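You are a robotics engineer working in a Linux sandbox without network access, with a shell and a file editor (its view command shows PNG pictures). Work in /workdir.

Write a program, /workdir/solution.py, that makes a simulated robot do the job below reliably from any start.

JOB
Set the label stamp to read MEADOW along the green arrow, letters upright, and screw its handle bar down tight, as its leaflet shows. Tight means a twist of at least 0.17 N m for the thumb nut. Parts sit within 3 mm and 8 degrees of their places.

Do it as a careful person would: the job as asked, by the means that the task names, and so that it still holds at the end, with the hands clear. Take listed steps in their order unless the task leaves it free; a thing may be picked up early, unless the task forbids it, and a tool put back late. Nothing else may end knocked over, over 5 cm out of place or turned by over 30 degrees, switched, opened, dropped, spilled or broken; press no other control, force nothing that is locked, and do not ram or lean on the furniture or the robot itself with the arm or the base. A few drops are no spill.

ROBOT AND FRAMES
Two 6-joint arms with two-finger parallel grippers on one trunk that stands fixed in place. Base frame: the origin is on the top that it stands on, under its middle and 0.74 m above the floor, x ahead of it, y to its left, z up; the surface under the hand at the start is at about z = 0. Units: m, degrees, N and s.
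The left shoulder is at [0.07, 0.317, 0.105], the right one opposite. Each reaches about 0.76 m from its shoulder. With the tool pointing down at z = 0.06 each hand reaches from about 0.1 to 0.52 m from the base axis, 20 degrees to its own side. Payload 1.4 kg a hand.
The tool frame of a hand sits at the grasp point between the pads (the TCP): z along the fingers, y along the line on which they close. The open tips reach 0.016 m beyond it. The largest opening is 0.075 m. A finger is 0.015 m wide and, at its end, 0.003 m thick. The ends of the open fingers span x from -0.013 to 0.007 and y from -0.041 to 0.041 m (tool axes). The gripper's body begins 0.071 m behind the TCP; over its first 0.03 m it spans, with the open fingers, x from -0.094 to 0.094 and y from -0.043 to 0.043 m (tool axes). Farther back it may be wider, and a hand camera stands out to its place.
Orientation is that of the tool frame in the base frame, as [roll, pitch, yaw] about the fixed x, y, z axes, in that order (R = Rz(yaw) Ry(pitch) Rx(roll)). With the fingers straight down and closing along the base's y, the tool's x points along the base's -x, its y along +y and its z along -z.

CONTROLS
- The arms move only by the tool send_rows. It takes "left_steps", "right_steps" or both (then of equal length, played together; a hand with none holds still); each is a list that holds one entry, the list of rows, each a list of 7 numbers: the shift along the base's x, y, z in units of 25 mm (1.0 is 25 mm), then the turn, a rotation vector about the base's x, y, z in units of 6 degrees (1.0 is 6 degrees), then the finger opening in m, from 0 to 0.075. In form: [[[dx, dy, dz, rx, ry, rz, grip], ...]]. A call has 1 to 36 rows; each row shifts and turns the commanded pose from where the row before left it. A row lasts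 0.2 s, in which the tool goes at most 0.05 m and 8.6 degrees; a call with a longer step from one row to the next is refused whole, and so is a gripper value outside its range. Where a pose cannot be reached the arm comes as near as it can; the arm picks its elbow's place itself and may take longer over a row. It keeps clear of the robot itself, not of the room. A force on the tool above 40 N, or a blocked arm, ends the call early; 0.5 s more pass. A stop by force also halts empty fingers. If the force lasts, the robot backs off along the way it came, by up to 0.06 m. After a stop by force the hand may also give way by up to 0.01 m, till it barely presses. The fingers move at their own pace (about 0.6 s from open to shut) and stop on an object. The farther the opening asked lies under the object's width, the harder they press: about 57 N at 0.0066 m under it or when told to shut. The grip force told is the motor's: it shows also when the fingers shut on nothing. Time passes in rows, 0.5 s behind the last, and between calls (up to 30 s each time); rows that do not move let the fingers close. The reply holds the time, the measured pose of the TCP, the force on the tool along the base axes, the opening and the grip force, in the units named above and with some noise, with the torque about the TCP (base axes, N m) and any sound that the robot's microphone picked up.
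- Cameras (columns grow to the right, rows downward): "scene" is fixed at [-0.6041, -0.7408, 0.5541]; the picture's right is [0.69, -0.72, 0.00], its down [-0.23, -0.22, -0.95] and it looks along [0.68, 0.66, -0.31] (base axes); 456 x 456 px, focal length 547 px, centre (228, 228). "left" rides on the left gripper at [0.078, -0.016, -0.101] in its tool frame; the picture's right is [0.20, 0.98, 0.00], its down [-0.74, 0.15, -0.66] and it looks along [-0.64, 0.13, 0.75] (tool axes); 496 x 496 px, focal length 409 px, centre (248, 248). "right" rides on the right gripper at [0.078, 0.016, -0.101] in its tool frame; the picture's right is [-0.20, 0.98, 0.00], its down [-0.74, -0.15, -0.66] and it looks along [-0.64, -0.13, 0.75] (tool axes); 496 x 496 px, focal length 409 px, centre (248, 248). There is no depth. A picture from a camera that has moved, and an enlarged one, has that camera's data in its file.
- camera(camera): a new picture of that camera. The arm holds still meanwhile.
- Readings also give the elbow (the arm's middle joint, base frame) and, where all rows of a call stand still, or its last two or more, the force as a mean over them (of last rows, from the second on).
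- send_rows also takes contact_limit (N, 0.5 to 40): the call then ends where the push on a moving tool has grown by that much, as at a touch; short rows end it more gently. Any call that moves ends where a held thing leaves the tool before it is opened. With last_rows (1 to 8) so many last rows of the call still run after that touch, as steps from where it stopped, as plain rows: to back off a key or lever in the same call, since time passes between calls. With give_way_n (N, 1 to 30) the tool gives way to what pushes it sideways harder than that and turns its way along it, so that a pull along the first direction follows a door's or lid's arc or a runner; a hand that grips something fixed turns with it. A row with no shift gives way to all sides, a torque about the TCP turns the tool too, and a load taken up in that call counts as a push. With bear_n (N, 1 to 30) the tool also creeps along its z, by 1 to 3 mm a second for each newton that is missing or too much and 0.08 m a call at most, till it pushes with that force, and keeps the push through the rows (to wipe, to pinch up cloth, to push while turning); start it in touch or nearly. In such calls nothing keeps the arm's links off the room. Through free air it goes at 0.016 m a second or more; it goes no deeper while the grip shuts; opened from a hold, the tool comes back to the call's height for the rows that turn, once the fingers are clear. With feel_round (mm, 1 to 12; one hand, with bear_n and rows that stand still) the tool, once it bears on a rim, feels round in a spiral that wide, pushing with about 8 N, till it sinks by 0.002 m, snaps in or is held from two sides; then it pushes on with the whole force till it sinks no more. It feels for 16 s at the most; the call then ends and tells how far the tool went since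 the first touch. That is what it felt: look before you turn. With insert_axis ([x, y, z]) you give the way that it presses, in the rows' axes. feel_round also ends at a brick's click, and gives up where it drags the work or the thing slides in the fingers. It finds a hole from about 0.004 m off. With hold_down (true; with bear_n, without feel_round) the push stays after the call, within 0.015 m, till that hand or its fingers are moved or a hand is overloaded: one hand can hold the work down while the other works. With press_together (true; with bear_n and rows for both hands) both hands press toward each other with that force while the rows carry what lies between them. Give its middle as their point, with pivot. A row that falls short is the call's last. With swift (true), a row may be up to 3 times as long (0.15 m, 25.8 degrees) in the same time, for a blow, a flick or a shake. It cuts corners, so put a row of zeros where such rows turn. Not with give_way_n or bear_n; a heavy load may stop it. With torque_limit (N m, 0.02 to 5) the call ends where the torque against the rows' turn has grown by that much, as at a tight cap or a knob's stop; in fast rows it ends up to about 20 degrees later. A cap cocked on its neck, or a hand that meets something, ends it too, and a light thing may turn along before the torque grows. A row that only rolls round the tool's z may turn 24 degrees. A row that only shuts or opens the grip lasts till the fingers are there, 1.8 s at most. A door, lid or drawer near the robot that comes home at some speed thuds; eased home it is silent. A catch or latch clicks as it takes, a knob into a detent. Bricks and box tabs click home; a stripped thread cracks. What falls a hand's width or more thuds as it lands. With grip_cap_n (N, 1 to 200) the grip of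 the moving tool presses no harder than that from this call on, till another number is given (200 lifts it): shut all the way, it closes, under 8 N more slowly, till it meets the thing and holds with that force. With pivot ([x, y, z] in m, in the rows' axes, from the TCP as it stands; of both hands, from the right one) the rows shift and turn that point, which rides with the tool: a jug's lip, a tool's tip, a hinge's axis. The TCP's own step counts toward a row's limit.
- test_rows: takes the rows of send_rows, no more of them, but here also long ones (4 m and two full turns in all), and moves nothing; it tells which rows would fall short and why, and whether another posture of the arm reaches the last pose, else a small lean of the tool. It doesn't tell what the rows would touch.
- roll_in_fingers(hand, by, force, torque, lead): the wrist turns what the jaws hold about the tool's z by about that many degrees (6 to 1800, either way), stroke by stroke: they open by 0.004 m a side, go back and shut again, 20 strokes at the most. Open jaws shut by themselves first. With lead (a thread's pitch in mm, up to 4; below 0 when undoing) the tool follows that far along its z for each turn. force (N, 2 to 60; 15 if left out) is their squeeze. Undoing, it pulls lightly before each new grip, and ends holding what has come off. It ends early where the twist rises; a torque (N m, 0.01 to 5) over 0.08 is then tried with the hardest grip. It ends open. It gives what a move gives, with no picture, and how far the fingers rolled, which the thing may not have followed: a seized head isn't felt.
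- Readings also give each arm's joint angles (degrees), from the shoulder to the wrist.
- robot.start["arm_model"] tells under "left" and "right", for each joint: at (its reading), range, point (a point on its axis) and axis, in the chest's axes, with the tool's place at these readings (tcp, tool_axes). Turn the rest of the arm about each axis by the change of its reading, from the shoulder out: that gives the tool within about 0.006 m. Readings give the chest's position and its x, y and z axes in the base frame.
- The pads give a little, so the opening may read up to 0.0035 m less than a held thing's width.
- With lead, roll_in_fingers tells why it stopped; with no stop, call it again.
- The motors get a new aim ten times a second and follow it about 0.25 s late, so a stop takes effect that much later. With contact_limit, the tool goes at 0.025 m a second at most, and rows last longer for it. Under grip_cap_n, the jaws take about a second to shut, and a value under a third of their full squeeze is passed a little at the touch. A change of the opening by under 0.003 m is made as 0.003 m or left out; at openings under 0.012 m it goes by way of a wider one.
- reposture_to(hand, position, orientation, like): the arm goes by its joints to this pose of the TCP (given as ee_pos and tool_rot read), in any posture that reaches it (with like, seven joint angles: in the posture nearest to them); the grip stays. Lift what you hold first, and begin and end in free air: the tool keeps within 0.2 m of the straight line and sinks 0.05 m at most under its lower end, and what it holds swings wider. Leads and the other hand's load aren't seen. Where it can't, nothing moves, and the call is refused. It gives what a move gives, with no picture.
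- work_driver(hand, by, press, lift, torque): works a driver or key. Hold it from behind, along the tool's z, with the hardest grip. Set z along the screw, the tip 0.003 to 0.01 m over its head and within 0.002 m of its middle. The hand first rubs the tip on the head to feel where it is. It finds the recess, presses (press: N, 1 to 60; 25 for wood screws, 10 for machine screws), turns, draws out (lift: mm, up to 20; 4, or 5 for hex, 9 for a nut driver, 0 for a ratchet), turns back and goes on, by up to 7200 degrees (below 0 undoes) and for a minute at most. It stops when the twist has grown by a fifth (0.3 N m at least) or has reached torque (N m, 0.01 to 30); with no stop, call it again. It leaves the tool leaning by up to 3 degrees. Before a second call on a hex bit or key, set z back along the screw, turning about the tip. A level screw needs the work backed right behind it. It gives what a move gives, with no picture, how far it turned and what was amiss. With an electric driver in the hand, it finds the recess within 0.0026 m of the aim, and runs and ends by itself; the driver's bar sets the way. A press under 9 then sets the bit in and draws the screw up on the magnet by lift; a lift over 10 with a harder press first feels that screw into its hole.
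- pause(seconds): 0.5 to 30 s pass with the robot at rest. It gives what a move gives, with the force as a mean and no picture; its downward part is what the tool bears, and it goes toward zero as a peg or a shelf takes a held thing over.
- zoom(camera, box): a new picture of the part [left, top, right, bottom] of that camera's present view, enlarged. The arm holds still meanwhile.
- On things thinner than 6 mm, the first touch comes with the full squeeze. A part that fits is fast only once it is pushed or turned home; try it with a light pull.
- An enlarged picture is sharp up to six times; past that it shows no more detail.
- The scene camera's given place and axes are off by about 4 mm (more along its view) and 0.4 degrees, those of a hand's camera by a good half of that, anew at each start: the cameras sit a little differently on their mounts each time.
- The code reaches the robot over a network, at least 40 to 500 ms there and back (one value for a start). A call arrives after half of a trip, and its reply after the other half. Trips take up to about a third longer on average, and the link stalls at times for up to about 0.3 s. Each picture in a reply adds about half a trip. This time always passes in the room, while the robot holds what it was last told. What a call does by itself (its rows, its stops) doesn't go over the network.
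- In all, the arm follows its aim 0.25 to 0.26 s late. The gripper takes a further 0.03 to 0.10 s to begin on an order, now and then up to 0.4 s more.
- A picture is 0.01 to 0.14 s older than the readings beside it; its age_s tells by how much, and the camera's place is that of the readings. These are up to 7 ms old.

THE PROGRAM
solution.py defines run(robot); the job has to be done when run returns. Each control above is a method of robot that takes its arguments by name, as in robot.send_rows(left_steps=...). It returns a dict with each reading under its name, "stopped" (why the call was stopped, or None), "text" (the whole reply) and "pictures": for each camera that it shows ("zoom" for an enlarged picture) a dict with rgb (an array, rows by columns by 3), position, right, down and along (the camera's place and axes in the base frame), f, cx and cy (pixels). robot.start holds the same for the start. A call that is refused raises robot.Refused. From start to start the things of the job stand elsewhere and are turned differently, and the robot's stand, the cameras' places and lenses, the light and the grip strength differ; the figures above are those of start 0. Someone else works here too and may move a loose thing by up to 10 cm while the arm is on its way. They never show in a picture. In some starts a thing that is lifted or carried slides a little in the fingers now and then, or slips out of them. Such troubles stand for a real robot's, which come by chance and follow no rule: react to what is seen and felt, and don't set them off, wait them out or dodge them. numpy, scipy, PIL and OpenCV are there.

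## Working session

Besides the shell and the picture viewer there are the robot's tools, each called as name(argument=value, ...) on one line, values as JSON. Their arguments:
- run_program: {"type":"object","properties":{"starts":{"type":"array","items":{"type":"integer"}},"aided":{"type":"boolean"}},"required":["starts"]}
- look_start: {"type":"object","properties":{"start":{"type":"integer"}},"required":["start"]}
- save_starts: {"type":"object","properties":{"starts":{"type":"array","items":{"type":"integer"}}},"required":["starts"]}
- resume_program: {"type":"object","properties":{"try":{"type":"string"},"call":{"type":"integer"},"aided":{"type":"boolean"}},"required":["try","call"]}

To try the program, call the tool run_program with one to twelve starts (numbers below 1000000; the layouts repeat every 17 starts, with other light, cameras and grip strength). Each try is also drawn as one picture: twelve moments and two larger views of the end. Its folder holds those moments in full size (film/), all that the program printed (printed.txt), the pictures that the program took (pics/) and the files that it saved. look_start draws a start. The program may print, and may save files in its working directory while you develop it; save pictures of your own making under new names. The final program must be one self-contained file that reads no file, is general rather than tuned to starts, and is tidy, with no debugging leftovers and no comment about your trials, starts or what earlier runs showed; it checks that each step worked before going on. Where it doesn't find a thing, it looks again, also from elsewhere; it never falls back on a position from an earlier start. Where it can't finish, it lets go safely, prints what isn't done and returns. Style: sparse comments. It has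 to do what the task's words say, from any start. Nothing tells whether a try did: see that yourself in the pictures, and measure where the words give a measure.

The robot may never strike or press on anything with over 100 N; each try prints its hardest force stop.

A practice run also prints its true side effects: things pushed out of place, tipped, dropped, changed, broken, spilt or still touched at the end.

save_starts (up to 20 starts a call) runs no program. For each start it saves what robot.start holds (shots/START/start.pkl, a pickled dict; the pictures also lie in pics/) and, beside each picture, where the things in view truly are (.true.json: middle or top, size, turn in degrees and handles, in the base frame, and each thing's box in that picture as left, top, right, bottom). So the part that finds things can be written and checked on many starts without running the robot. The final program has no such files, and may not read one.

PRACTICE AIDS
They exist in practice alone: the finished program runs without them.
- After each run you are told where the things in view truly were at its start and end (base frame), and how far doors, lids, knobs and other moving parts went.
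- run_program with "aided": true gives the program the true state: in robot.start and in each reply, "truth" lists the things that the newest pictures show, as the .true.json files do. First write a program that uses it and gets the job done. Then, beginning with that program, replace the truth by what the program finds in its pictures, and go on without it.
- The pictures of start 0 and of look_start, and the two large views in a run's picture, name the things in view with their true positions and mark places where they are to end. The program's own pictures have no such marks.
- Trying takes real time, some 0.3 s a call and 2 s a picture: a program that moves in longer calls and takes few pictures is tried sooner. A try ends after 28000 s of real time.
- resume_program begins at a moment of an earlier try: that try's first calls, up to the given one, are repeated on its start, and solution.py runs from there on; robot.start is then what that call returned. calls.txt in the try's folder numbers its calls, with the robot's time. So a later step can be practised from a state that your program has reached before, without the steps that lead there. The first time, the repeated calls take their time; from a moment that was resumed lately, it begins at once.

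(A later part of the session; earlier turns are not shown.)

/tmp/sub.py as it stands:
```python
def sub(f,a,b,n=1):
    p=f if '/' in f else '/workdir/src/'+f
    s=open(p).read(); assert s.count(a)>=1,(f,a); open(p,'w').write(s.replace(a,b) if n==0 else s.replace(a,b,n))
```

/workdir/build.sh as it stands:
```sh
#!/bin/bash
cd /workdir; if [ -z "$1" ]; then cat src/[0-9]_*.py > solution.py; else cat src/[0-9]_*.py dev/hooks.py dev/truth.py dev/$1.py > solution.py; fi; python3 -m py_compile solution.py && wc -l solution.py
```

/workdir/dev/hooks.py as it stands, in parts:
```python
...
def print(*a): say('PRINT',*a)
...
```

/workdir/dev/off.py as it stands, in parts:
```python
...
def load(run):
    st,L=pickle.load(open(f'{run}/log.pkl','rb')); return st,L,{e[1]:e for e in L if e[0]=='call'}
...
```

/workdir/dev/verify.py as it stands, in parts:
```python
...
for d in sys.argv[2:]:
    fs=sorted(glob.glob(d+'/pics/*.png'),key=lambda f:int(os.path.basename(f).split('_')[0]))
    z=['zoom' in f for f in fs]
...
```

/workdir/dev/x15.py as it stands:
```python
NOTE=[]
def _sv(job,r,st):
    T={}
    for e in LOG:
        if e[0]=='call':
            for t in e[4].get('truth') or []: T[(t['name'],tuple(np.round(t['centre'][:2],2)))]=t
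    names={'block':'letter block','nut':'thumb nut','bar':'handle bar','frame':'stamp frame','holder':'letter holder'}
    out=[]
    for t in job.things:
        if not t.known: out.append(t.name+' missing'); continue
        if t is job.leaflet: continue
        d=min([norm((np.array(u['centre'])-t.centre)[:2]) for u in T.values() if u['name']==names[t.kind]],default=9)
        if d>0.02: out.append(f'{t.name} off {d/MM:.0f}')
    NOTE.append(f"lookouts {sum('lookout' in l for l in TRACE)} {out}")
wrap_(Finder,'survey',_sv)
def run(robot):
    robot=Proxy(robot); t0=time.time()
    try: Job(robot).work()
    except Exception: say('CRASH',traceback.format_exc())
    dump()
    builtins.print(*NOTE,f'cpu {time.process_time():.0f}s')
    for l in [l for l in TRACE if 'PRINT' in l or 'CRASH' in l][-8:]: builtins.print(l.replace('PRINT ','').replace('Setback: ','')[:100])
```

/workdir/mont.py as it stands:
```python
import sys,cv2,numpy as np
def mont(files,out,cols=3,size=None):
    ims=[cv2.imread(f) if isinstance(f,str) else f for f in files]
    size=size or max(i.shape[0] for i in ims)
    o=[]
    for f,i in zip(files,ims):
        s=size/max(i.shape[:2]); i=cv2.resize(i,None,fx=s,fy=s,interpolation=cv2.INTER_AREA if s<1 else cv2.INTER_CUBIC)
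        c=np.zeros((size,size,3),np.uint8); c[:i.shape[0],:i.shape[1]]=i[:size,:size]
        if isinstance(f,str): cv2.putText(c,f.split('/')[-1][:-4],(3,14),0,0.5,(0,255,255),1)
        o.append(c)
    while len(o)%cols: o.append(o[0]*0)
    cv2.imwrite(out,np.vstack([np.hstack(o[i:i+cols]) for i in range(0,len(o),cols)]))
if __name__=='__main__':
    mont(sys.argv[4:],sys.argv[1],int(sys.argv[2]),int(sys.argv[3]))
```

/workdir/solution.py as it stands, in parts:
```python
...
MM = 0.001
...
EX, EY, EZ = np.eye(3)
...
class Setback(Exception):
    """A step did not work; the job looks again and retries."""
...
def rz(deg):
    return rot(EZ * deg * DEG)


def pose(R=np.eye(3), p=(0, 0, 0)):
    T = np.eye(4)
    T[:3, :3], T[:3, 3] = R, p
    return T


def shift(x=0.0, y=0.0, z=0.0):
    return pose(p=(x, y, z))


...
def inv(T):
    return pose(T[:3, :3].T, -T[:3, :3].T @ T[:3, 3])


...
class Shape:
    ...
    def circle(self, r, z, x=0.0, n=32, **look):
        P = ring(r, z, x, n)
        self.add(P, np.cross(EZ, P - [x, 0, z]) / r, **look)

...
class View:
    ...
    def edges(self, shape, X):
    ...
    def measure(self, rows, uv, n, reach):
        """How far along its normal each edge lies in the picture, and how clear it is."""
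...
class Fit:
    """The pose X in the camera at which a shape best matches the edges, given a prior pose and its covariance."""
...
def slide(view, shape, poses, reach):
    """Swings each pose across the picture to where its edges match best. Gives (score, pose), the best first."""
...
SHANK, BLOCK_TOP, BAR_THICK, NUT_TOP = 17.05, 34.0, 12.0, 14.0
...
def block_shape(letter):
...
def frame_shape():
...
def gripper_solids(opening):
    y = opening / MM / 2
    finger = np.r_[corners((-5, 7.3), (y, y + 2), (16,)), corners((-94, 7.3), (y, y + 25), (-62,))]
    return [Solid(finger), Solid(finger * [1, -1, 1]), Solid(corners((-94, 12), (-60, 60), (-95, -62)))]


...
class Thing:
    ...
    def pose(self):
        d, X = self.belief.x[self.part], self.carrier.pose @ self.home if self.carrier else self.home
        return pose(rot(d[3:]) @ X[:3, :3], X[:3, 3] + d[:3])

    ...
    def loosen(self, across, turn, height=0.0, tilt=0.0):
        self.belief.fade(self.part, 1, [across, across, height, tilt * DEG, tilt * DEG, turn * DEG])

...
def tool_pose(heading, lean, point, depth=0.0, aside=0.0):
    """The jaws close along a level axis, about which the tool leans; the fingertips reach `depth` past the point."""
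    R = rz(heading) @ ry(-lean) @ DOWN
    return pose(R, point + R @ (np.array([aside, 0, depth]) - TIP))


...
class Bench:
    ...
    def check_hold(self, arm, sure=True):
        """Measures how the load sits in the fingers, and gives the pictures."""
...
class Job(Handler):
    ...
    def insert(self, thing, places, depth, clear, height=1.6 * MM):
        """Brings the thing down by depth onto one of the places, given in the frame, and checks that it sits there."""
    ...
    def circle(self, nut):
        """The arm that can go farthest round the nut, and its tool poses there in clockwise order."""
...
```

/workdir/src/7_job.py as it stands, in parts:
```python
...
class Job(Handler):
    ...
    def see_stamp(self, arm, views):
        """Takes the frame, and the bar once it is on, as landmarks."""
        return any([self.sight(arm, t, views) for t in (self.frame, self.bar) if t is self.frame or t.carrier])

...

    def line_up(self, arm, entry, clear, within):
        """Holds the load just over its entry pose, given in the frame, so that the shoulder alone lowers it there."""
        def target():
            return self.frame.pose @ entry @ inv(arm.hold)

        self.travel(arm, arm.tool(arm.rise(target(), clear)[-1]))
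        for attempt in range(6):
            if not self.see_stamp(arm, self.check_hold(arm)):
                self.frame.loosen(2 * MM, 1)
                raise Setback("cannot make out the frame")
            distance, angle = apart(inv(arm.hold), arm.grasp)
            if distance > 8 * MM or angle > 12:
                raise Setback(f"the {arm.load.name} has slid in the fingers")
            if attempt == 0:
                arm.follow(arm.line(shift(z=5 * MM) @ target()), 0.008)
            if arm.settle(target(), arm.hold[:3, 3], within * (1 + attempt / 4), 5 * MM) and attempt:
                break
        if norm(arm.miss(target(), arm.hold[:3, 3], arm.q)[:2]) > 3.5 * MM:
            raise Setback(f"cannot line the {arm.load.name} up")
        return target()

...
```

View /tmp/m1.png

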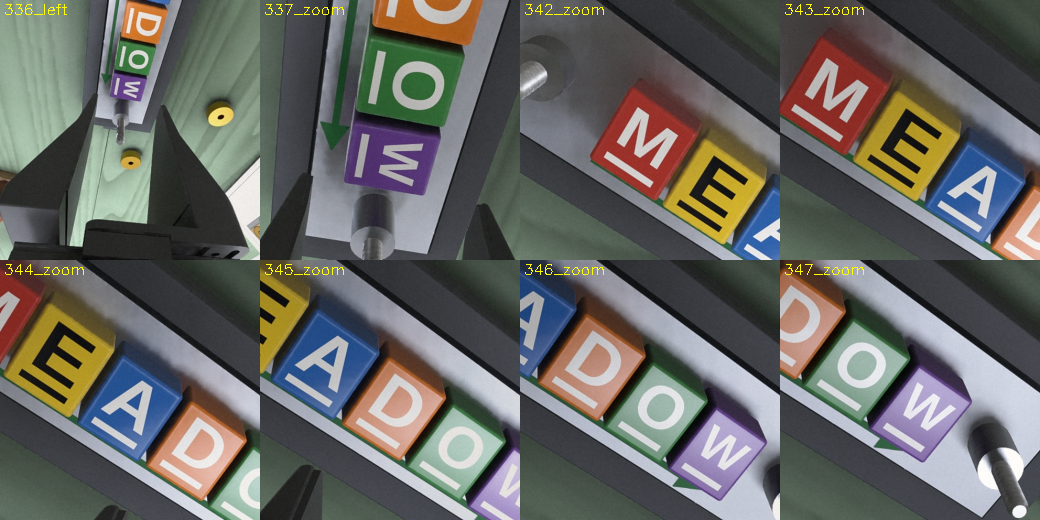

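```bash
cd /workdir && cp solution.py /tmp/final_040.py && cp -r src /tmp/src_040 && md5sum solution.py runs/040_start164/solution.py && ./build.sh x15 && grep -n "sightfail" -B12 -A6 dev/hooks.py dev/x15.py dev/truth.py | cut -c1-200 | head -60
```

```text
4b7d30280c8e0c1c4fff930014c57905  solution.py
4b7d30280c8e0c1c4fff930014c57905  runs/040_start164/solution.py
2096 solution.py
dev/hooks.py-75-    arm,k,goal,stop=r; T=thing.pose@GRASPS[thing.kind].poses[k]
dev/hooks.py-76-    say('PLAN',thing.name,arm.hand,'at',thing.centre.round(3),'up',thing.pose[2,:3].round(1),'head',round(bearing(-T[:3,0])),'lean',round(np.degrees(np.arcsin(-T[2,0]))),f'w{GRASPS[thi
dev/hooks.py-77-wrap_(Handler,'plan',_pa,lambda *a,**k:time.time())
dev/hooks.py-78-_sb=Setback.__init__
dev/hooks.py-79-def _s(s,*a): _sb(s,*a); say('SETBACK',*a)
dev/hooks.py-80-Setback.__init__=_s
dev/hooks.py-81-def _ia(s,r,st,dq): LOG.append(('inch',RB[0].n,s.hand,st,dq,s.q-st,s.trim.copy()))
dev/hooks.py-82-wrap_(Arm,'inch',_ia,lambda s,*a,**k:s.q.copy())
dev/hooks.py-83-
dev/hooks.py-84-def _sa(s,r,st,arm,thing,views,*a):
dev/hooks.py-85-    F=[f for f in FITS[-3:] if f.views is views and f.shape is thing.shape]
dev/hooks.py-86-    if not r and F:
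dev/hooks.py:87:        f=max(F,key=lambda f:f.share); say('sightfail',arm.hand[0],thing.name,f'{f.share:.2f} n{f.count:.0f}'); snap(f,thing.name+'_NOSIGHT')
dev/hooks.py-88-wrap_(Bench,'sight',_sa)
dev/hooks.py-89-wrap_(Job,'sits',lambda s,r,st,arm,thing,place,*a:say('SITS',thing.name,r,g6(gap(place,thing.seat)).round(1) if r else (s.belief.x[thing.part][:3]/MM).round(1)))
dev/hooks.py-90-wrap_(Job,'see_nut',lambda s,r,st,arm,nut:say('NUT',(nut.seat[:3,3]/MM).round(1)))
dev/hooks.py-91-wrap_(Arm,'barred',lambda s,r,st,path:r and say('barred',s.hand,len(path),r[:8],np.round(path[-1]),RB[0].last['text'].split('(')[-1][:70]))
dev/hooks.py-92-def _ida(s,r,st,thing,view,*a):
dev/hooks.py-93-    if r is None and FITS and FITS[-1].views[0] is view:
```

run_program(starts=[151,159], aided=true)

```text
start 151: the program ran to its end; ended at 1280 s after 742 calls; force stops 0; side effects: none; picture: runs/041_start151/film.png
truly, at the start (base frame, m): letter block middle [0.352, 0.276, 0.017], turned -43.0 degrees; letter block middle [0.523, 0.238, 0.017], turned 61.0 degrees; letter block middle [0.534, 0.163, 0.017], turned -33.0 degrees; letter block middle [0.446, 0.027, 0.017], turned 133.0 degrees; letter block middle [0.304, -0.178, 0.017], turned -169.0 degrees; handle bar middle [0.305, -0.344, 0.032], turned 11.0 degrees; thumb nut middle [0.435, -0.185, 0.007], turned 21.0 degrees; thumb nut middle [0.406, -0.471, 0.007], turned -26.0 degrees; letter holder middle [0.337, 0.155, 0.009], turned -90.0 degrees; stamp frame middle [0.352, -0.09, 0.044], turned -90.0 degrees; stamp leaflet middle [0.64, -0.082, 0.133], turned -91.0 degrees; toy lantern middle [0.242, -0.661, 0.049], turned -90.0 degrees
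truly, at the end (base frame, m): letter block middle [0.352, -0.035, 0.028], turned -90.0 degrees; letter block middle [0.352, -0.079, 0.028], turned -90.0 degrees; letter block middle [0.352, -0.101, 0.028], turned -90.0 degrees; letter block middle [0.352, -0.123, 0.028], turned -90.0 degrees; letter block middle [0.351, -0.145, 0.028], turned -91.0 degrees; handle bar middle [0.352, -0.09, 0.077], turned 89.0 degrees; thumb nut middle [0.351, -0.175, 0.064], turned -7.0 degrees; toy lantern middle [0.242, -0.661, 0.049], turned -90.0 degrees; letter holder middle [0.337, 0.155, 0.009], turned -90.0 degrees; toadstool stem middle [0.242, -0.703, 0.033], turned -90.0 degrees; moss tin middle [0.157, 0.715, 0.01], turned -70.0 degrees; toadstool cap middle [0.332, -0.69, 0.01], turned -90.0 degrees; toadstool stem middle [0.242, -0.745, 0.033], turned -90.0 degrees; peg holder middle [0.242, -0.745, 0.01], turned -90.0 degrees; coir tablet middle [0.317, 0.72, 0.01], turned -90.0 degrees; stamp frame middle [0.352, -0.09, 0.044], turned -90.0 degrees
lookouts 15 [] cpu 104s
[742 1280s] Done: the stamp reads MEADOW and both thumb nuts are tight.

start 159: the program ran to its end; ended at 1483 s after 786 calls; force stops 0; side effects: none; picture: runs/041_start159/film.png
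truly, at the start (base frame, m): letter block middle [0.109, -0.066, 0.017], turned -3.0 degrees; letter block middle [0.207, -0.165, 0.017], turned -139.0 degrees; letter block middle [0.435, -0.297, 0.017], turned -108.0 degrees; letter block middle [0.271, -0.098, 0.017], turned -180.0 degrees; letter block middle [0.221, -0.062, 0.017], turned 97.0 degrees; letter block middle [0.464, -0.142, 0.017], turned 165.0 degrees; handle bar middle [0.189, -0.445, 0.032], turned 147.0 degrees; thumb nut middle [0.232, -0.256, 0.007], turned 146.0 degrees; thumb nut middle [0.31, -0.293, 0.007], turned 140.0 degrees; stamp frame middle [0.352, -0.14, 0.044], turned -90.0 degrees; letter holder middle [0.337, 0.105, 0.009], turned -90.0 degrees; stamp leaflet middle [0.629, -0.182, 0.133], turned -90.0 degrees
truly, at the end (base frame, m): letter block middle [0.352, -0.128, 0.028], turned -90.0 degrees; letter block middle [0.352, -0.151, 0.028], turned -90.0 degrees; letter block middle [0.352, -0.173, 0.028], turned -90.0 degrees; letter block middle [0.352, -0.195, 0.028], turned -90.0 degrees; handle bar middle [0.352, -0.139, 0.077], turned -90.0 degrees; thumb nut middle [0.352, -0.055, 0.064], turned 4.0 degrees; thumb nut middle [0.351, -0.225, 0.064], turned 89.0 degrees; stamp frame middle [0.352, -0.14, 0.044], turned -90.0 degrees; toy lantern middle [0.242, -0.711, 0.049], turned -90.0 degrees; letter holder middle [0.337, 0.105, 0.009], turned -90.0 degrees; toadstool stem middle [0.242, -0.753, 0.033], turned -90.0 degrees; toadstool cap middle [0.332, -0.74, 0.01], turned -90.0 degrees; toadstool stem middle [0.242, -0.795, 0.033], turned -90.0 degrees; peg holder middle [0.242, -0.795, 0.01], turned -90.0 degrees
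lookouts 20 [] cpu 130s
[216 359s] the right arm stopped in row 8 (right hand): the held thing left the tool; the commanded 
[786 1483s] Done: the stamp reads MEADOW and both thumb nuts are tight.
```

```bash
cd /workdir && cp /tmp/final_040.py solution.py && grep -h "sightfail" runs/041_start15[19]/trace.txt | cut -c1-100 | head -20; grep -h "sightfail . stamp frame" runs/03[5-7]_*/trace.txt | cut -c1-80 | head -30; cat > /tmp/t_fr.py <<'EOF'
import sys,json,glob,os
sys.path.insert(0,'/workdir')
from solution import *
from mont import mont
def V(f):
    j=json.load(open(f[:-4]+'.json')); j['rgb']=cv2.imread(f)[...,::-1].copy(); return View(j)
ims=[]
for d,last,fy,done,held in (('runs/038_start151',247,-0.09,'ME','A'),('runs/040_start159',185,-0.14,'','M')):
    fs=sorted(glob.glob(d+'/pics/*.png'),key=lambda f:int(os.path.basename(f).split('_')[0]))
    i=[k for k,f in enumerate(fs) if os.path.basename(f).startswith(f'{last}_')][0]
    for k in range(i-8,i+1,2):
        if 'zoom' in fs[k] or 'zoom' not in fs[k+1]: continue
        views=[V(fs[k]),V(fs[k+1])]
        sh=frame_shape()
        for n,c in enumerate(done): sh.riders[block_shape(c)]=shift((n-2.5)*22*MM,0,-SHANK*MM)
        F=pose(rz(-90),(0.352,fy,0.028)); X=inv(views[0].told)@F
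        side=1 if 'left' in fs[k] else -1
        r,dn,al=np.array([0.2*side,0.98,0]),np.array([-0.74,0.15*side,-0.66]),np.array([-0.64,0.13*side,0.75])
        u,_,v=np.linalg.svd(np.array([r,dn,al]).T); mount=pose(u@v,(0.078,-0.016*side,-0.101))
        bl=[(s,inv(mount),2.5*MM) for s in gripper_solids(0.023)]
        b=block_shape(held); cand=[]
        for a in range(-10,31,10):
            for h in (0,180):
                Y=inv(mount)@inv(tool_pose(h,a,25.5*MM*EZ,2*MM)); cand.append(Y)
        for w in views: w.blockers=bl
        fb=max((Fit(views[-1:],b,Y,Y,np.diag([0.005]*3+[0.1]*3)**2,(14,9,6,4,3,2,2)) for _,Y in slide(views[1],b,cand,100)[:4]),key=lambda f:f.share)
        bl=bl+[(s,fb.X,1.5*MM) for s in b.solids]
        for w in views: w.blockers=bl
        st=slide(views[0],sh,[X@pose(rz(a)) for a in (-4,-2,0,2,4)],50)
        f=max((Fit(views,sh,Y,Y,np.diag([0.02]*3+[0.1]*3)**2,(12,9,6,4,3,2,2)) for _,Y in st),key=lambda f:f.share)
        sp=np.diag([0.001]*3+[0.01]*3)**2
        print(fs[k],'hold %.2f'%fb.share,'both %.2f n%d'%(f.share,f.count),['%.2f n%d'%(g.share,g.count) for g in (Fit([w],sh,f.X,f.X,sp) for w in views)])
    for w in views:
        im=cv2.resize(w.rgb[...,::-1].copy(),None,fx=1.4,fy=1.4); rows,uv,n=w.edges(sh,f.X); off,cl=w.measure(rows,uv,n,3)
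        for p,o,c in zip(uv,off,cl): cv2.circle(im,tuple(np.int32(p*1.4+0.7)),2,(0,255,0) if c>0.3 and abs(o)<1.3 else (0,0,255),-1)
        ims.append(im)
mont(ims,'/tmp/m1.png',2,560)
EOF
python3 /tmp/t_fr.py
```

```text
[30 49s] sightfail r letter A 0.00 n0
[34 58s] sightfail r letter O 0.00 n0
[39 66s] sightfail r thumb nut 2 0.00 n0
[51 84s] sightfail l letter D 0.00 n0
[60 100s] sightfail l letter W 0.67 n121
[61 100s] sightfail l handle bar 0.00 n0
[61 100s] sightfail l thumb nut 1 0.61 n84
[69 112s] sightfail l handle bar 0.00 n3
[69 112s] sightfail l thumb nut 1 0.00 n9
[69 112s] sightfail l thumb nut 2 0.00 n0
[77 131s] sightfail r letter M 0.00 n0
[77 131s] sightfail r letter E 0.00 n0
[77 131s] sightfail r letter A 0.00 n0
[77 131s] sightfail r letter D 0.00 n0
[77 131s] sightfail r letter O 1.00 n18
[81 137s] sightfail r letter M 0.00 n0
[81 137s] sightfail r letter E 0.00 n0
[81 137s] sightfail r letter A 0.00 n0
[81 137s] sightfail r letter D 0.00 n9
[85 142s] sightfail r letter M 0.00 n0
[109 197s] sightfail r stamp frame 0.00 n0
[547 955s] sightfail r stamp frame 1.00 n15
[37 77s] sightfail l stamp frame 0.00 n0
[42 87s] sightfail l stamp frame 0.00 n4
[547 1071s] sightfail r stamp frame 1.00 n16
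[626 1007s] sightfail r stamp frame 1.00 n18
[63 137s] sightfail l stamp frame 0.48 n145
[41 72s] sightfail l stamp frame 0.00 n0
[620 1056s] sightfail r stamp frame 1.00 n18
[23 39s] sightfail r stamp frame 0.00 n0
[55 101s] sightfail l stamp frame 0.98 n16
[77 137s] sightfail l stamp frame 0.00 n5
[40 66s] sightfail l stamp frame 0.00 n5
runs/038_start151/pics/220_left.png hold 1.00 both 0.94 n187 ['0.93 n107', '0.97 n81']
runs/038_start151/pics/230_left.png hold 1.00 both 0.97 n146 ['0.97 n88', '0.98 n56']
runs/038_start151/pics/239_left.png hold 0.95 both 0.96 n147 ['0.94 n91', '0.99 n55']
runs/038_start151/pics/242_left.png hold 0.99 both 0.96 n147 ['0.95 n93', '0.98 n53']
runs/038_start151/pics/247_left.png hold 1.00 both 0.63 n142 ['0.96 n88', '0.98 n56']Traceback (most recent call last):
  File "/tmp/t_fr.py", line 30, in <module>
    f=max((Fit(views,sh,Y,Y,np.diag([0.02]*3+[0.1]*3)**2,(12,9,6,4,3,2,2)) for _,Y in st),key=lambda f:f.share)
ValueError: max() iterable argument is empty
```

View /tmp/m1.png

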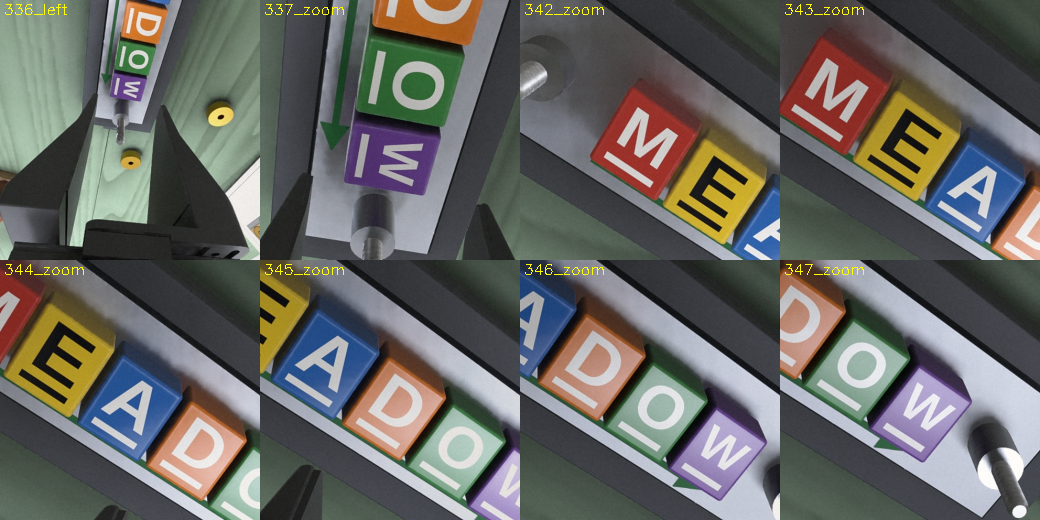

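```bash
cd /workdir && for f in 242_left 243_zoom 247_left 248_zoom; do echo $f $(cat runs/038_start151/pics/$f.json); done; ls runs/040_start159/pics | awk -F_ '$1>=165 && $1<=188' | grep json | while read f; do echo $f $(cat runs/040_start159/pics/$f | cut -c1-260); done | tail -6; sed -i 's/^        st=slide(views\[0\]/        st=slide(views[0]/; s/^        f=max((Fit(views,sh/        if not st: continue\n        f=max((Fit(views,sh/' /tmp/t_fr.py; cat >> /tmp/t_fr.py <<'EOF'
EOF
sed -i "s/^        print(fs\[k\],'hold/        g=[Fit([w],sh,f.X,f.X,sp) for w in views]; print('   apart',(np.array(apart(g[0].X,g[1].X))*[1000,1]).round(2))\n        print(fs[k],'hold/" /tmp/t_fr.py; python3 /tmp/t_fr.py
```

```text
242_left {"position": [0.3354, 0.0128, 0.1566], "right": [0.9847, 0.1679, -0.0457], "down": [0.1354, -0.5735, 0.8079], "along": [0.1095, -0.8018, -0.5875], "f": 409.4, "cx": 248.0, "cy": 248.0, "age_s": 0.064}
243_zoom {"position": [0.3354, 0.0128, 0.1566], "right": [0.9847, 0.1679, -0.0457], "down": [0.1353, -0.5735, 0.8079], "along": [0.1094, -0.8018, -0.5875], "f": 898.6, "cx": 239.2, "cy": 381.9, "age_s": 0.093}
247_left {"position": [0.3371, 0.0124, 0.156], "right": [0.9842, 0.1706, -0.0473], "down": [0.1383, -0.5737, 0.8073], "along": [0.1105, -0.8011, -0.5882], "f": 409.4, "cx": 248.0, "cy": 248.0, "age_s": 0.066}
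248_zoom {"position": [0.3375, 0.0122, 0.1566], "right": [0.9843, 0.1705, -0.0452], "down": [0.1361, -0.5708, 0.8098], "along": [0.1123, -0.8032, -0.585], "f": 898.6, "cx": 239.2, "cy": 381.9, "age_s": 0.085}
172_right.json {"position": [0.3544, -0.0253, 0.2078], "right": [0.9909, -0.1343, 0.0092], "down": [-0.122, -0.8674, 0.4824], "along": [-0.0568, -0.4792, -0.8759], "f": 409.4, "cx": 248.0, "cy": 248.0, "age_s": 0.048}
173_zoom.json {"position": [0.3544, -0.0253, 0.2077], "right": [0.9909, -0.1344, 0.0091], "down": [-0.1221, -0.8674, 0.4825], "along": [-0.0569, -0.4792, -0.8759], "f": 953.4, "cx": 251.5, "cy": 370.3, "age_s": 0.019}
182_right.json {"position": [0.3538, -0.022, 0.194], "right": [0.9906, -0.1353, 0.0201], "down": [-0.1286, -0.8711, 0.474], "along": [-0.0465, -0.4721, -0.8803], "f": 409.4, "cx": 248.0, "cy": 248.0, "age_s": 0.026}
183_zoom.json {"position": [0.3537, -0.022, 0.194], "right": [0.9906, -0.1353, 0.0202], "down": [-0.1286, -0.8711, 0.474], "along": [-0.0465, -0.4721, -0.8803], "f": 953.4, "cx": 251.5, "cy": 370.3, "age_s": 0.044}
185_right.json {"position": [0.3533, -0.0213, 0.194], "right": [0.9907, -0.134, 0.0207], "down": [-0.1278, -0.8714, 0.4736], "along": [-0.0453, -0.4719, -0.8805], "f": 409.4, "cx": 248.0, "cy": 248.0, "age_s": 0.02}
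186_zoom.json {"position": [0.3533, -0.0213, 0.194], "right": [0.9907, -0.134, 0.0208], "down": [-0.1278, -0.8714, 0.4736], "along": [-0.0453, -0.4719, -0.8805], "f": 953.4, "cx": 251.5, "cy": 370.3, "age_s": 0.037}
   apart [0.69 0.19]
runs/038_start151/pics/220_left.png hold 1.00 both 0.94 n187 ['0.93 n107', '0.97 n81']
   apart [0.53 0.25]
runs/038_start151/pics/230_left.png hold 1.00 both 0.97 n146 ['0.97 n88', '0.98 n56']
   apart [0.58 0.17]
runs/038_start151/pics/239_left.png hold 0.95 both 0.96 n147 ['0.94 n91', '0.99 n55']
   apart [0.5 0.2]
runs/038_start151/pics/242_left.png hold 0.99 both 0.96 n147 ['0.95 n93', '0.98 n53']
   apart [1.73 0.36]
runs/038_start151/pics/247_left.png hold 1.00 both 0.63 n142 ['0.96 n88', '0.98 n56']
   apart [0.29 0.06]
runs/040_start159/pics/172_right.png hold 1.00 both 0.96 n243 ['0.95 n163', '0.99 n82']
   apart [0.31 0.17]
runs/040_start159/pics/182_right.png hold 0.99 both 0.72 n225 ['0.68 n147', '0.79 n77']
   apart [0.32 0.11]
runs/040_start159/pics/185_right.png hold 1.00 both 0.96 n212 ['0.96 n131', '0.98 n82']
```

```bash
cd /workdir && cat > /tmp/p2.py <<'EOF'
exec(open('/tmp/sub.py').read())
sub('src/7_job.py', '''    def line_up(self, arm, entry, clear, within):''', '''    def see_load_and_stamp(self, arm):
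        for _ in range(2):
            if self.see_stamp(arm, self.check_hold(arm)):
                return
            self.frame.loosen(2 * MM, 1)
        raise Setback("cannot make out the frame")

    def line_up(self, arm, entry, clear, within):''')
sub('src/7_job.py', '''            if not self.see_stamp(arm, self.check_hold(arm)):
                self.frame.loosen(2 * MM, 1)
                raise Setback("cannot make out the frame")
            distance''', '''            self.see_load_and_stamp(arm)
            distance''')
EOF
python3 /tmp/p2.py; diff -r /tmp/src_040 src; ./build.sh; awk 'length>120' src/*.py; grep -n "truth\|open(\|debug\|TODO" solution.py; python3 -m pyflakes solution.py 2>&1 | head
```

```text
diff -r /tmp/src_040/7_job.py src/7_job.py
244a245,251
>     def see_load_and_stamp(self, arm):
>         for _ in range(2):
>             if self.see_stamp(arm, self.check_hold(arm)):
>                 return
>             self.frame.loosen(2 * MM, 1)
>         raise Setback("cannot make out the frame")
> 
252,254c259
<             if not self.see_stamp(arm, self.check_hold(arm)):
<                 self.frame.loosen(2 * MM, 1)
<                 raise Setback("cannot make out the frame")
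---
>             self.see_load_and_stamp(arm)
1954 solution.py
python3.13: No module named pyflakes
```

run_program(starts=[165,166,167,168,169,170], aided=false)

```text
start 165: the program ran to its end; ended at 1428 s after 820 calls; force stops 0; side effects: none; picture: runs/042_start165/film.png
truly, at the start (base frame, m): letter block middle [0.263, -0.014, 0.017], turned -140.0 degrees; letter block middle [0.228, -0.129, 0.017], turned 17.0 degrees; letter block middle [0.443, 0.042, 0.017], turned 22.0 degrees; letter block middle [0.228, 0.022, 0.01], turned 21.0 degrees; letter block middle [0.448, -0.097, 0.017], turned 131.0 degrees; handle bar middle [0.463, -0.318, 0.032], turned -103.0 degrees; thumb nut middle [0.33, -0.339, 0.007], turned -121.0 degrees; thumb nut middle [0.275, -0.431, 0.007], turned -32.0 degrees; stamp frame middle [0.352, -0.14, 0.044], turned -90.0 degrees; letter holder middle [0.333, 0.099, 0.009], turned -93.0 degrees; stamp leaflet middle [0.617, -0.17, 0.133], turned -92.0 degrees
truly, at the end (base frame, m): letter block middle [0.352, -0.085, 0.028], turned -90.0 degrees; letter block middle [0.352, -0.107, 0.028], turned -90.0 degrees; letter block middle [0.352, -0.129, 0.028], turned -90.0 degrees; letter block middle [0.352, -0.151, 0.028], turned -90.0 degrees; letter block middle [0.352, -0.173, 0.028], turned -90.0 degrees; letter block middle [0.352, -0.195, 0.028], turned -90.0 degrees; handle bar middle [0.352, -0.14, 0.077], turned -91.0 degrees; thumb nut middle [0.352, -0.055, 0.064], turned 95.0 degrees; thumb nut middle [0.351, -0.225, 0.064], turned 150.0 degrees; toy lantern middle [0.242, -0.711, 0.049], turned -90.0 degrees; stamp frame middle [0.352, -0.14, 0.044], turned -90.0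 degrees; letter holder middle [0.333, 0.099, 0.009], turned -93.0 degrees; toadstool stem middle [0.242, -0.753, 0.033], turned -90.0 degrees; toadstool cap middle [0.332, -0.74, 0.01], turned -90.0 degrees; peg holder middle [0.242, -0.795, 0.01], turned -90.0 degrees
Setback: the letter A is not where it was
Setback: the letter A is not where it was
Setback: the thumb nut 1 has moved
Done: the stamp reads MEADOW and both thumb nuts are tight.

start 166: the program ran to its end; ended at 1826 s after 843 calls; force stops 0; side effects: none; picture: runs/042_start166/film.png
truly, at the start (base frame, m): letter block middle [0.436, 0.177, 0.017], turned 23.0 degrees; letter block middle [0.162, 0.075, 0.017], turned 53.0 degrees; letter block middle [0.528, 0.117, 0.017], turned 20.0 degrees; letter block middle [0.421, -0.113, 0.017], turned -14.0 degrees; letter block middle [0.275, 0.034, 0.017], turned -44.0 degrees; letter block middle [0.27, -0.013, 0.017], turned -109.0 degrees; handle bar middle [0.189, -0.49, 0.032], turned 45.0 degrees; thumb nut middle [0.204, -0.011, 0.007], turned -175.0 degrees; thumb nut middle [0.199, -0.351, 0.007], turned -93.0 degrees; letter holder middle [0.337, 0.155, 0.009], turned -90.0 degrees; stamp frame middle [0.352, -0.09, 0.044], turned -90.0 degrees; stamp leaflet middle [0.631, -0.149, 0.133], turned -86.0 degrees
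truly, at the end (base frame, m): letter block middle [0.352, -0.035, 0.028], turned -90.0 degrees; letter block middle [0.352, -0.057, 0.028], turned -90.0 degrees; letter block middle [0.352, -0.079, 0.028], turned -91.0 degrees; letter block middle [0.352, -0.101, 0.028], turned -90.0 degrees; handle bar middle [0.351, -0.089, 0.077], turned 90.0 degrees; thumb nut middle [0.352, -0.005, 0.064], turned -5.0 degrees; toy lantern middle [0.242, -0.661, 0.049], turned -90.0 degrees; letter holder middle [0.337, 0.155, 0.009], turned -90.0 degrees; toadstool stem middle [0.242, -0.703, 0.033], turned -90.0 degrees; toadstool cap middle [0.332, -0.69, 0.01], turned -90.0 degrees; toadstool stem middle [0.242, -0.745, 0.033], turned -90.0 degrees; peg holder middle [0.242, -0.745, 0.01], turned -90.0 degrees; stamp frame middle [0.352, -0.09, 0.044], turned -90.0 degrees; chimney pot middle [0.242, -0.787, 0.027], turned -90.0 degrees; toadstool cap middle [0.377, -0.75, 0.01], turned -90.0 degrees; toadstool stem middle [0.242, -0.829, 0.033], turned -90.0 degrees
Setback: the letter O is not where it was
Setback: the right arm stopped in row 8 (right hand): the held thing left the tool; the commanded pose is now the measured one
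Done: the stamp reads MEADOW and both thumb nuts are tight.

start 167: the program ran to its end; ended at 1231 s after 673 calls; force stops 0; side effects: none; picture: runs/042_start167/film.png
truly, at the start (base frame, m): letter block middle [0.226, 0.202, 0.017], turned 89.0 degrees; letter block middle [0.354, -0.2, 0.017], turned -38.0 degrees; letter block middle [0.591, -0.209, 0.017], turned -158.0 degrees; letter block middle [0.114, -0.07, 0.017], turned 140.0 degrees; letter block middle [0.249, -0.119, 0.017], turned 145.0 degrees; letter block middle [0.172, -0.134, 0.017], turned 43.0 degrees; handle bar middle [0.439, -0.447, 0.032], turned -75.0 degrees; thumb nut middle [0.505, -0.318, 0.007], turned 120.0 degrees; thumb nut middle [0.558, -0.259, 0.007], turned 177.0 degrees; stamp frame middle [0.419, -0.133, 0.044], turned -45.0 degrees; letter holder middle [0.235, 0.03, 0.009], turned -45.0 degrees; stamp leaflet middle [0.648, 0.007, 0.133], turned -48.0 degrees
truly, at the end (base frame, m): letter block middle [0.38, -0.094, 0.028], turned -45.0 degrees; letter block middle [0.395, -0.109, 0.028], turned -45.0 degrees; letter block middle [0.411, -0.125, 0.028], turned -46.0 degrees; letter block middle [0.426, -0.14, 0.028], turned -45.0 degrees; letter block middle [0.442, -0.156, 0.028], turned -45.0 degrees; letter block middle [0.457, -0.172, 0.028], turned -45.0 degrees; handle bar middle [0.418, -0.132, 0.077], turned -45.0 degrees; thumb nut middle [0.359, -0.072, 0.064], turned -66.0 degrees; thumb nut middle [0.478, -0.193, 0.064], turned 162.0 degrees; plant feed carton middle [-0.122, 0.465, 0.01], turned -37.0 degrees; coir tablet middle [-0.179, 0.415, 0.01], turned -45.0 degrees; stamp frame middle [0.419, -0.133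, 0.044], turned -45.0 degrees; letter holder middle [0.235, 0.03, 0.009], turned -45.0 degrees
Done: the stamp reads MEADOW and both thumb nuts are tight.

start 168: the program ran to its end; ended at 1375 s after 776 calls; force stops 0; side effects: none; picture: runs/042_start168/film.png
truly, at the start (base frame, m): letter block middle [0.352, 0.276, 0.017], turned -43.0 degrees; letter block middle [0.523, 0.238, 0.017], turned 61.0 degrees; letter block middle [0.226, 0.281, 0.017], turned 55.0 degrees; letter block middle [0.534, 0.163, 0.017], turned -33.0 degrees; letter block middle [0.446, 0.027, 0.017], turned 133.0 degrees; letter block middle [0.304, -0.178, 0.017], turned -169.0 degrees; handle bar middle [0.305, -0.344, 0.032], turned 11.0 degrees; thumb nut middle [0.435, -0.185, 0.007], turned 21.0 degrees; thumb nut middle [0.406, -0.471, 0.007], turned -26.0 degrees; letter holder middle [0.337, 0.155, 0.009], turned -90.0 degrees; stamp frame middle [0.352, -0.09, 0.044], turned -90.0 degrees; stamp leaflet middle [0.64, -0.082, 0.133], turned -91.0 degrees; plant feed carton middle [0.392, 0.715, 0.01], turned -82.0 degrees; coir tablet middle [0.317, 0.72, 0.01], turned -90.0 degrees
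truly, at the end (base frame, m): letter block middle [0.352, -0.035, 0.028], turned -90.0 degrees; letter block middle [0.352, -0.057, 0.028], turned -90.0 degrees; letter block middle [0.352, -0.079, 0.028], turned -90.0 degrees; letter block middle [0.352, -0.101, 0.028], turned -91.0 degrees; letter block middle [0.352, -0.123, 0.028], turned -90.0 degrees; letter block middle [0.352, -0.145, 0.028], turned -90.0 degrees; handle bar middle [0.352, -0.09, 0.077], turned 90.0 degrees; thumb nut middle [0.352, -0.175, 0.064], turned -167.0 degrees; thumb nut middle [0.353, -0.005, 0.064], turned 31.0 degrees; toy lantern middle [0.242, -0.661, 0.049], turned -90.0 degrees; letter holder middle [0.337, 0.155, 0.009], turned -90.0 degrees; toadstool stem middle [0.242, -0.703, 0.033], turned -90.0 degrees; charcoal carton middle [0.237, 0.715, 0.01], turned -96.0 degrees; toadstool cap middle [0.332, -0.69, 0.01], turned -90.0 degrees; toadstool stem middle [0.242, -0.745, 0.033], turned -90.0 degrees; peg holder middle [0.242, -0.745, 0.01], turned -90.0 degrees
Done: the stamp reads MEADOW and both thumb nuts are tight.

start 169: the program ran to its end; ended at 189 s after 132 calls; force stops 0; side effects: none; picture: runs/042_start169/film.png
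truly, at the start (base frame, m): letter block middle [0.209, 0.34, 0.017], turned -81.0 degrees; letter block middle [0.441, 0.45, 0.017], turned 98.0 degrees; letter block middle [0.239, -0.017, 0.017], turned -38.0 degrees; letter block middle [0.227, 0.124, 0.017], turned 176.0 degrees; letter block middle [0.437, 0.265, 0.017], turned -37.0 degrees; letter block middle [0.178, 0.021, 0.017], turned -36.0 degrees; handle bar middle [0.312, -0.315, 0.032], turned -27.0 degrees; thumb nut middle [0.162, -0.157, 0.007], turned -23.0 degrees; thumb nut middle [0.428, -0.012, 0.007], turned 152.0 degrees; letter holder middle [0.337, 0.305, 0.009], turned -90.0 degrees; stamp leaflet middle [0.602, 0.158, 0.133], turned -79.0 degrees; stamp frame middle [0.352, 0.06, 0.044], turned -90.0 degrees; toy lantern middle [0.242, -0.511, 0.049], turned -90.0 degrees; toadstool cap middle [0.332, -0.54, 0.01], turned -90.0 degrees; toadstool stem middle [0.242, -0.553, 0.033], turned -90.0 degrees; toadstool stem middle [0.242, -0.595, 0.033], turned -90.0 degrees
truly, at the end (base frame, m): letter block middle [0.209, 0.34, 0.017], turned -81.0 degrees; letter block middle [0.441, 0.45, 0.017], turned 98.0 degrees; letter block middle [0.239, -0.017, 0.017], turned -38.0 degrees; letter block middle [0.227, 0.124, 0.017], turned 176.0 degrees; letter block middle [0.437, 0.265, 0.017], turned -37.0 degrees; letter block middle [0.178, 0.021, 0.017], turned -36.0 degrees; handle bar middle [0.312, -0.315, 0.032], turned -27.0 degrees; thumb nut middle [0.162, -0.157, 0.007], turned -23.0 degrees; thumb nut middle [0.428, -0.012, 0.007], turned 152.0 degrees; toy lantern middle [0.242, -0.511, 0.049], turned -90.0 degrees; toadstool stem middle [0.242, -0.553, 0.033], turned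 -90.0 degrees; toadstool stem middle [0.242, -0.595, 0.033], turned -90.0 degrees; letter holder middle [0.337, 0.305, 0.009], turned -90.0 degrees; peg holder middle [0.242, -0.595, 0.01], turned -90.0 degrees; toadstool cap middle [0.332, -0.54, 0.01], turned -90.0 degrees; chimney pot middle [0.242, -0.637, 0.027], turned -90.0 degrees
Setback: no free way for the left arm
Setback: no free way for the left arm
Setback: no free way for the left arm
Setback: no free way for the left arm
Setback: no free way for the left arm
Setback: no free way for the left arm
Setback: no free way for the left arm
Setback: no free way for the left arm
Setback: no free way for the left arm
Setback: no free way for the left arm
Setback: no free way for the left arm
Setback: no free way for the left arm
Not done: finding the parts; setting the letter M; setting the letter E; setting the letter A; setting the letter D; setting the letter O; setting the letter W; checking the word; laying the handle bar on; putting the thumb nut 1 on; tightening the thumb nut 1; putting the thumb nut 2 on; tightening the thumb nut 2

start 170: the program ran to its end; ended at 1479 s after 793 calls; force stops 0; side effects: none; picture: runs/042_start170/film.png
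truly, at the start (base frame, m): letter block middle [0.273, 0.22, 0.017], turned -10.0 degrees; letter block middle [0.336, 0.51, 0.017], turned 122.0 degrees; letter block middle [0.203, 0.335, 0.017], turned -111.0 degrees; letter block middle [0.458, 0.279, 0.017], turned 119.0 degrees; letter block middle [0.208, 0.159, 0.017], turned -146.0 degrees; letter block middle [0.562, 0.443, 0.017], turned -125.0 degrees; handle bar middle [0.146, -0.076, 0.032], turned 62.0 degrees; thumb nut middle [0.218, 0.096, 0.007], turned -93.0 degrees; thumb nut middle [0.423, -0.019, 0.007], turned 94.0 degrees; toadstool cap middle [0.332, -0.44, 0.01], turned -90.0 degrees; toy lantern middle [0.242, -0.411, 0.049], turned -90.0 degrees; toadstool cap middle [0.377, -0.5, 0.01], turned -90.0 degrees; toadstool stem middle [0.242, -0.453, 0.033], turned -90.0 degrees; letter holder middle [0.337, 0.405, 0.009], turned -90.0 degrees; peg holder middle [0.242, -0.495, 0.01], turned -90.0 degrees; toadstool cap middle [0.337, -0.565, 0.01], turned -90.0 degrees
truly, at the end (base frame, m): letter block middle [0.352, 0.215, 0.028], turned -90.0 degrees; letter block middle [0.352, 0.193, 0.028], turned -90.0 degrees; letter block middle [0.352, 0.171, 0.028], turned -90.0 degrees; letter block middle [0.352, 0.149, 0.028], turned -90.0 degrees; handle bar middle [0.351, 0.161, 0.077], turned 90.0 degrees; thumb nut middle [0.353, 0.245, 0.064], turned 104.0 degrees; thumb nut middle [0.352, 0.075, 0.064], turned -129.0 degrees; toy lantern middle [0.242, -0.411, 0.049], turned -90.0 degrees; toadstool stem middle [0.242, -0.453, 0.033], turned -90.0 degrees; toadstool stem middle [0.242, -0.495, 0.033], turned -90.0 degrees; peg holder middle [0.242, -0.495, 0.01], turned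 -90.0 degrees; chimney pot middle [0.242, -0.537, 0.027], turned -90.0 degrees; letter holder middle [0.337, 0.405, 0.009], turned -90.0 degrees; toadstool cap middle [0.332, -0.44, 0.01], turned -90.0 degrees; toadstool stem middle [0.242, -0.579, 0.033], turned -90.0 degrees; toadstool cap middle [0.377, -0.5, 0.01], turned -90.0 degrees
Setback: the letter A is not where it was
Done: the stamp reads MEADOW and both thumb nuts are tight.
```

```bash
cd /workdir && awk '{print $1,$2,$4}' runs/042_start169/calls.txt | head -64 | tr '\n' ';'; ls runs/042_start169/pics | grep png | tr '\n' ' '; python3 mont.py /tmp/m1.png 4 320 $(ls runs/042_start169/pics/*.png | head -16)
```

```text
1 0.2 camera;2 0.5 camera;3 0.8 camera;4 5.9 reposture_to;5 6.1 test_rows;6 9.8 send_rows;7 10.7 reposture_to;8 10.8 test_rows;9 16.3 send_rows;10 16.5 camera;11 16.8 zoom;12 18.4 zoom;13 19.4 zoom;14 20.1 zoom;15 20.8 zoom;16 22.2 zoom;17 28.6 reposture_to;18 28.8 test_rows;19 31.1 send_rows;20 31.2 camera;21 31.8 zoom;22 33.4 zoom;23 38.6 reposture_to;24 38.8 test_rows;25 42.3 send_rows;26 42.4 camera;27 42.7 zoom;28 48.7 reposture_to;29 48.9 test_rows;30 51.4 send_rows;31 51.6 camera;32 51.9 zoom;33 53.6 zoom;34 55.4 zoom;35 60.2 reposture_to;36 60.4 test_rows;37 62.3 send_rows;38 62.4 camera;39 62.7 zoom;40 64.4 zoom;41 66.2 zoom;42 71.0 reposture_to;43 71.2 test_rows;44 73.1 send_rows;45 73.2 camera;46 73.5 zoom;47 75.3 zoom;48 77.0 zoom;49 82.3 reposture_to;50 82.5 test_rows;51 84.4 send_rows;52 84.5 camera;53 84.8 zoom;54 86.5 zoom;55 91.9 reposture_to;56 92.1 test_rows;57 94.6 send_rows;58 94.7 camera;59 95.0 zoom;60 96.8 zoom;61 98.4 zoom;62 103.4 reposture_to;63 103.6 test_rows;64 107.5 send_rows;000_left.png 000_right.png 000_scene.png 001_left.png 002_right.png 003_right.png 012_right.png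 013_zoom.png 014_zoom.png 015_zoom.png 016_zoom.png 017_zoom.png 018_zoom.png 024_right.png 025_zoom.png 026_zoom.png 031_right.png 032_zoom.png 037_right.png 038_zoom.png 039_zoom.png 040_zoom.png 046_right.png 047_zoom.png 048_zoom.png 049_zoom.png 055_right.png 056_zoom.png 057_zoom.png 058_zoom.png 063_right.png 064_zoom.png 065_zoom.png 070_right.png 071_zoom.png 072_zoom.png 073_zoom.png 079_right.png 080_zoom.png 081_zoom.png 083_zoom.png 092_left.png 093_zoom.png 094_zoom.png 095_zoom.png 100_left.png 101_zoom.png 105_left.png 106_right.png 109_left.png 110_right.png 114_left.png 115_right.png 118_left.png 119_right.png 122_left.png 123_right.png 127_left.png 128_right.png 131_left.png 132_right.png 136_left.png 137_right.png 140_left.png 141_right.png 144_left.png 145_right.png 149_left.png 150_right.png 
```

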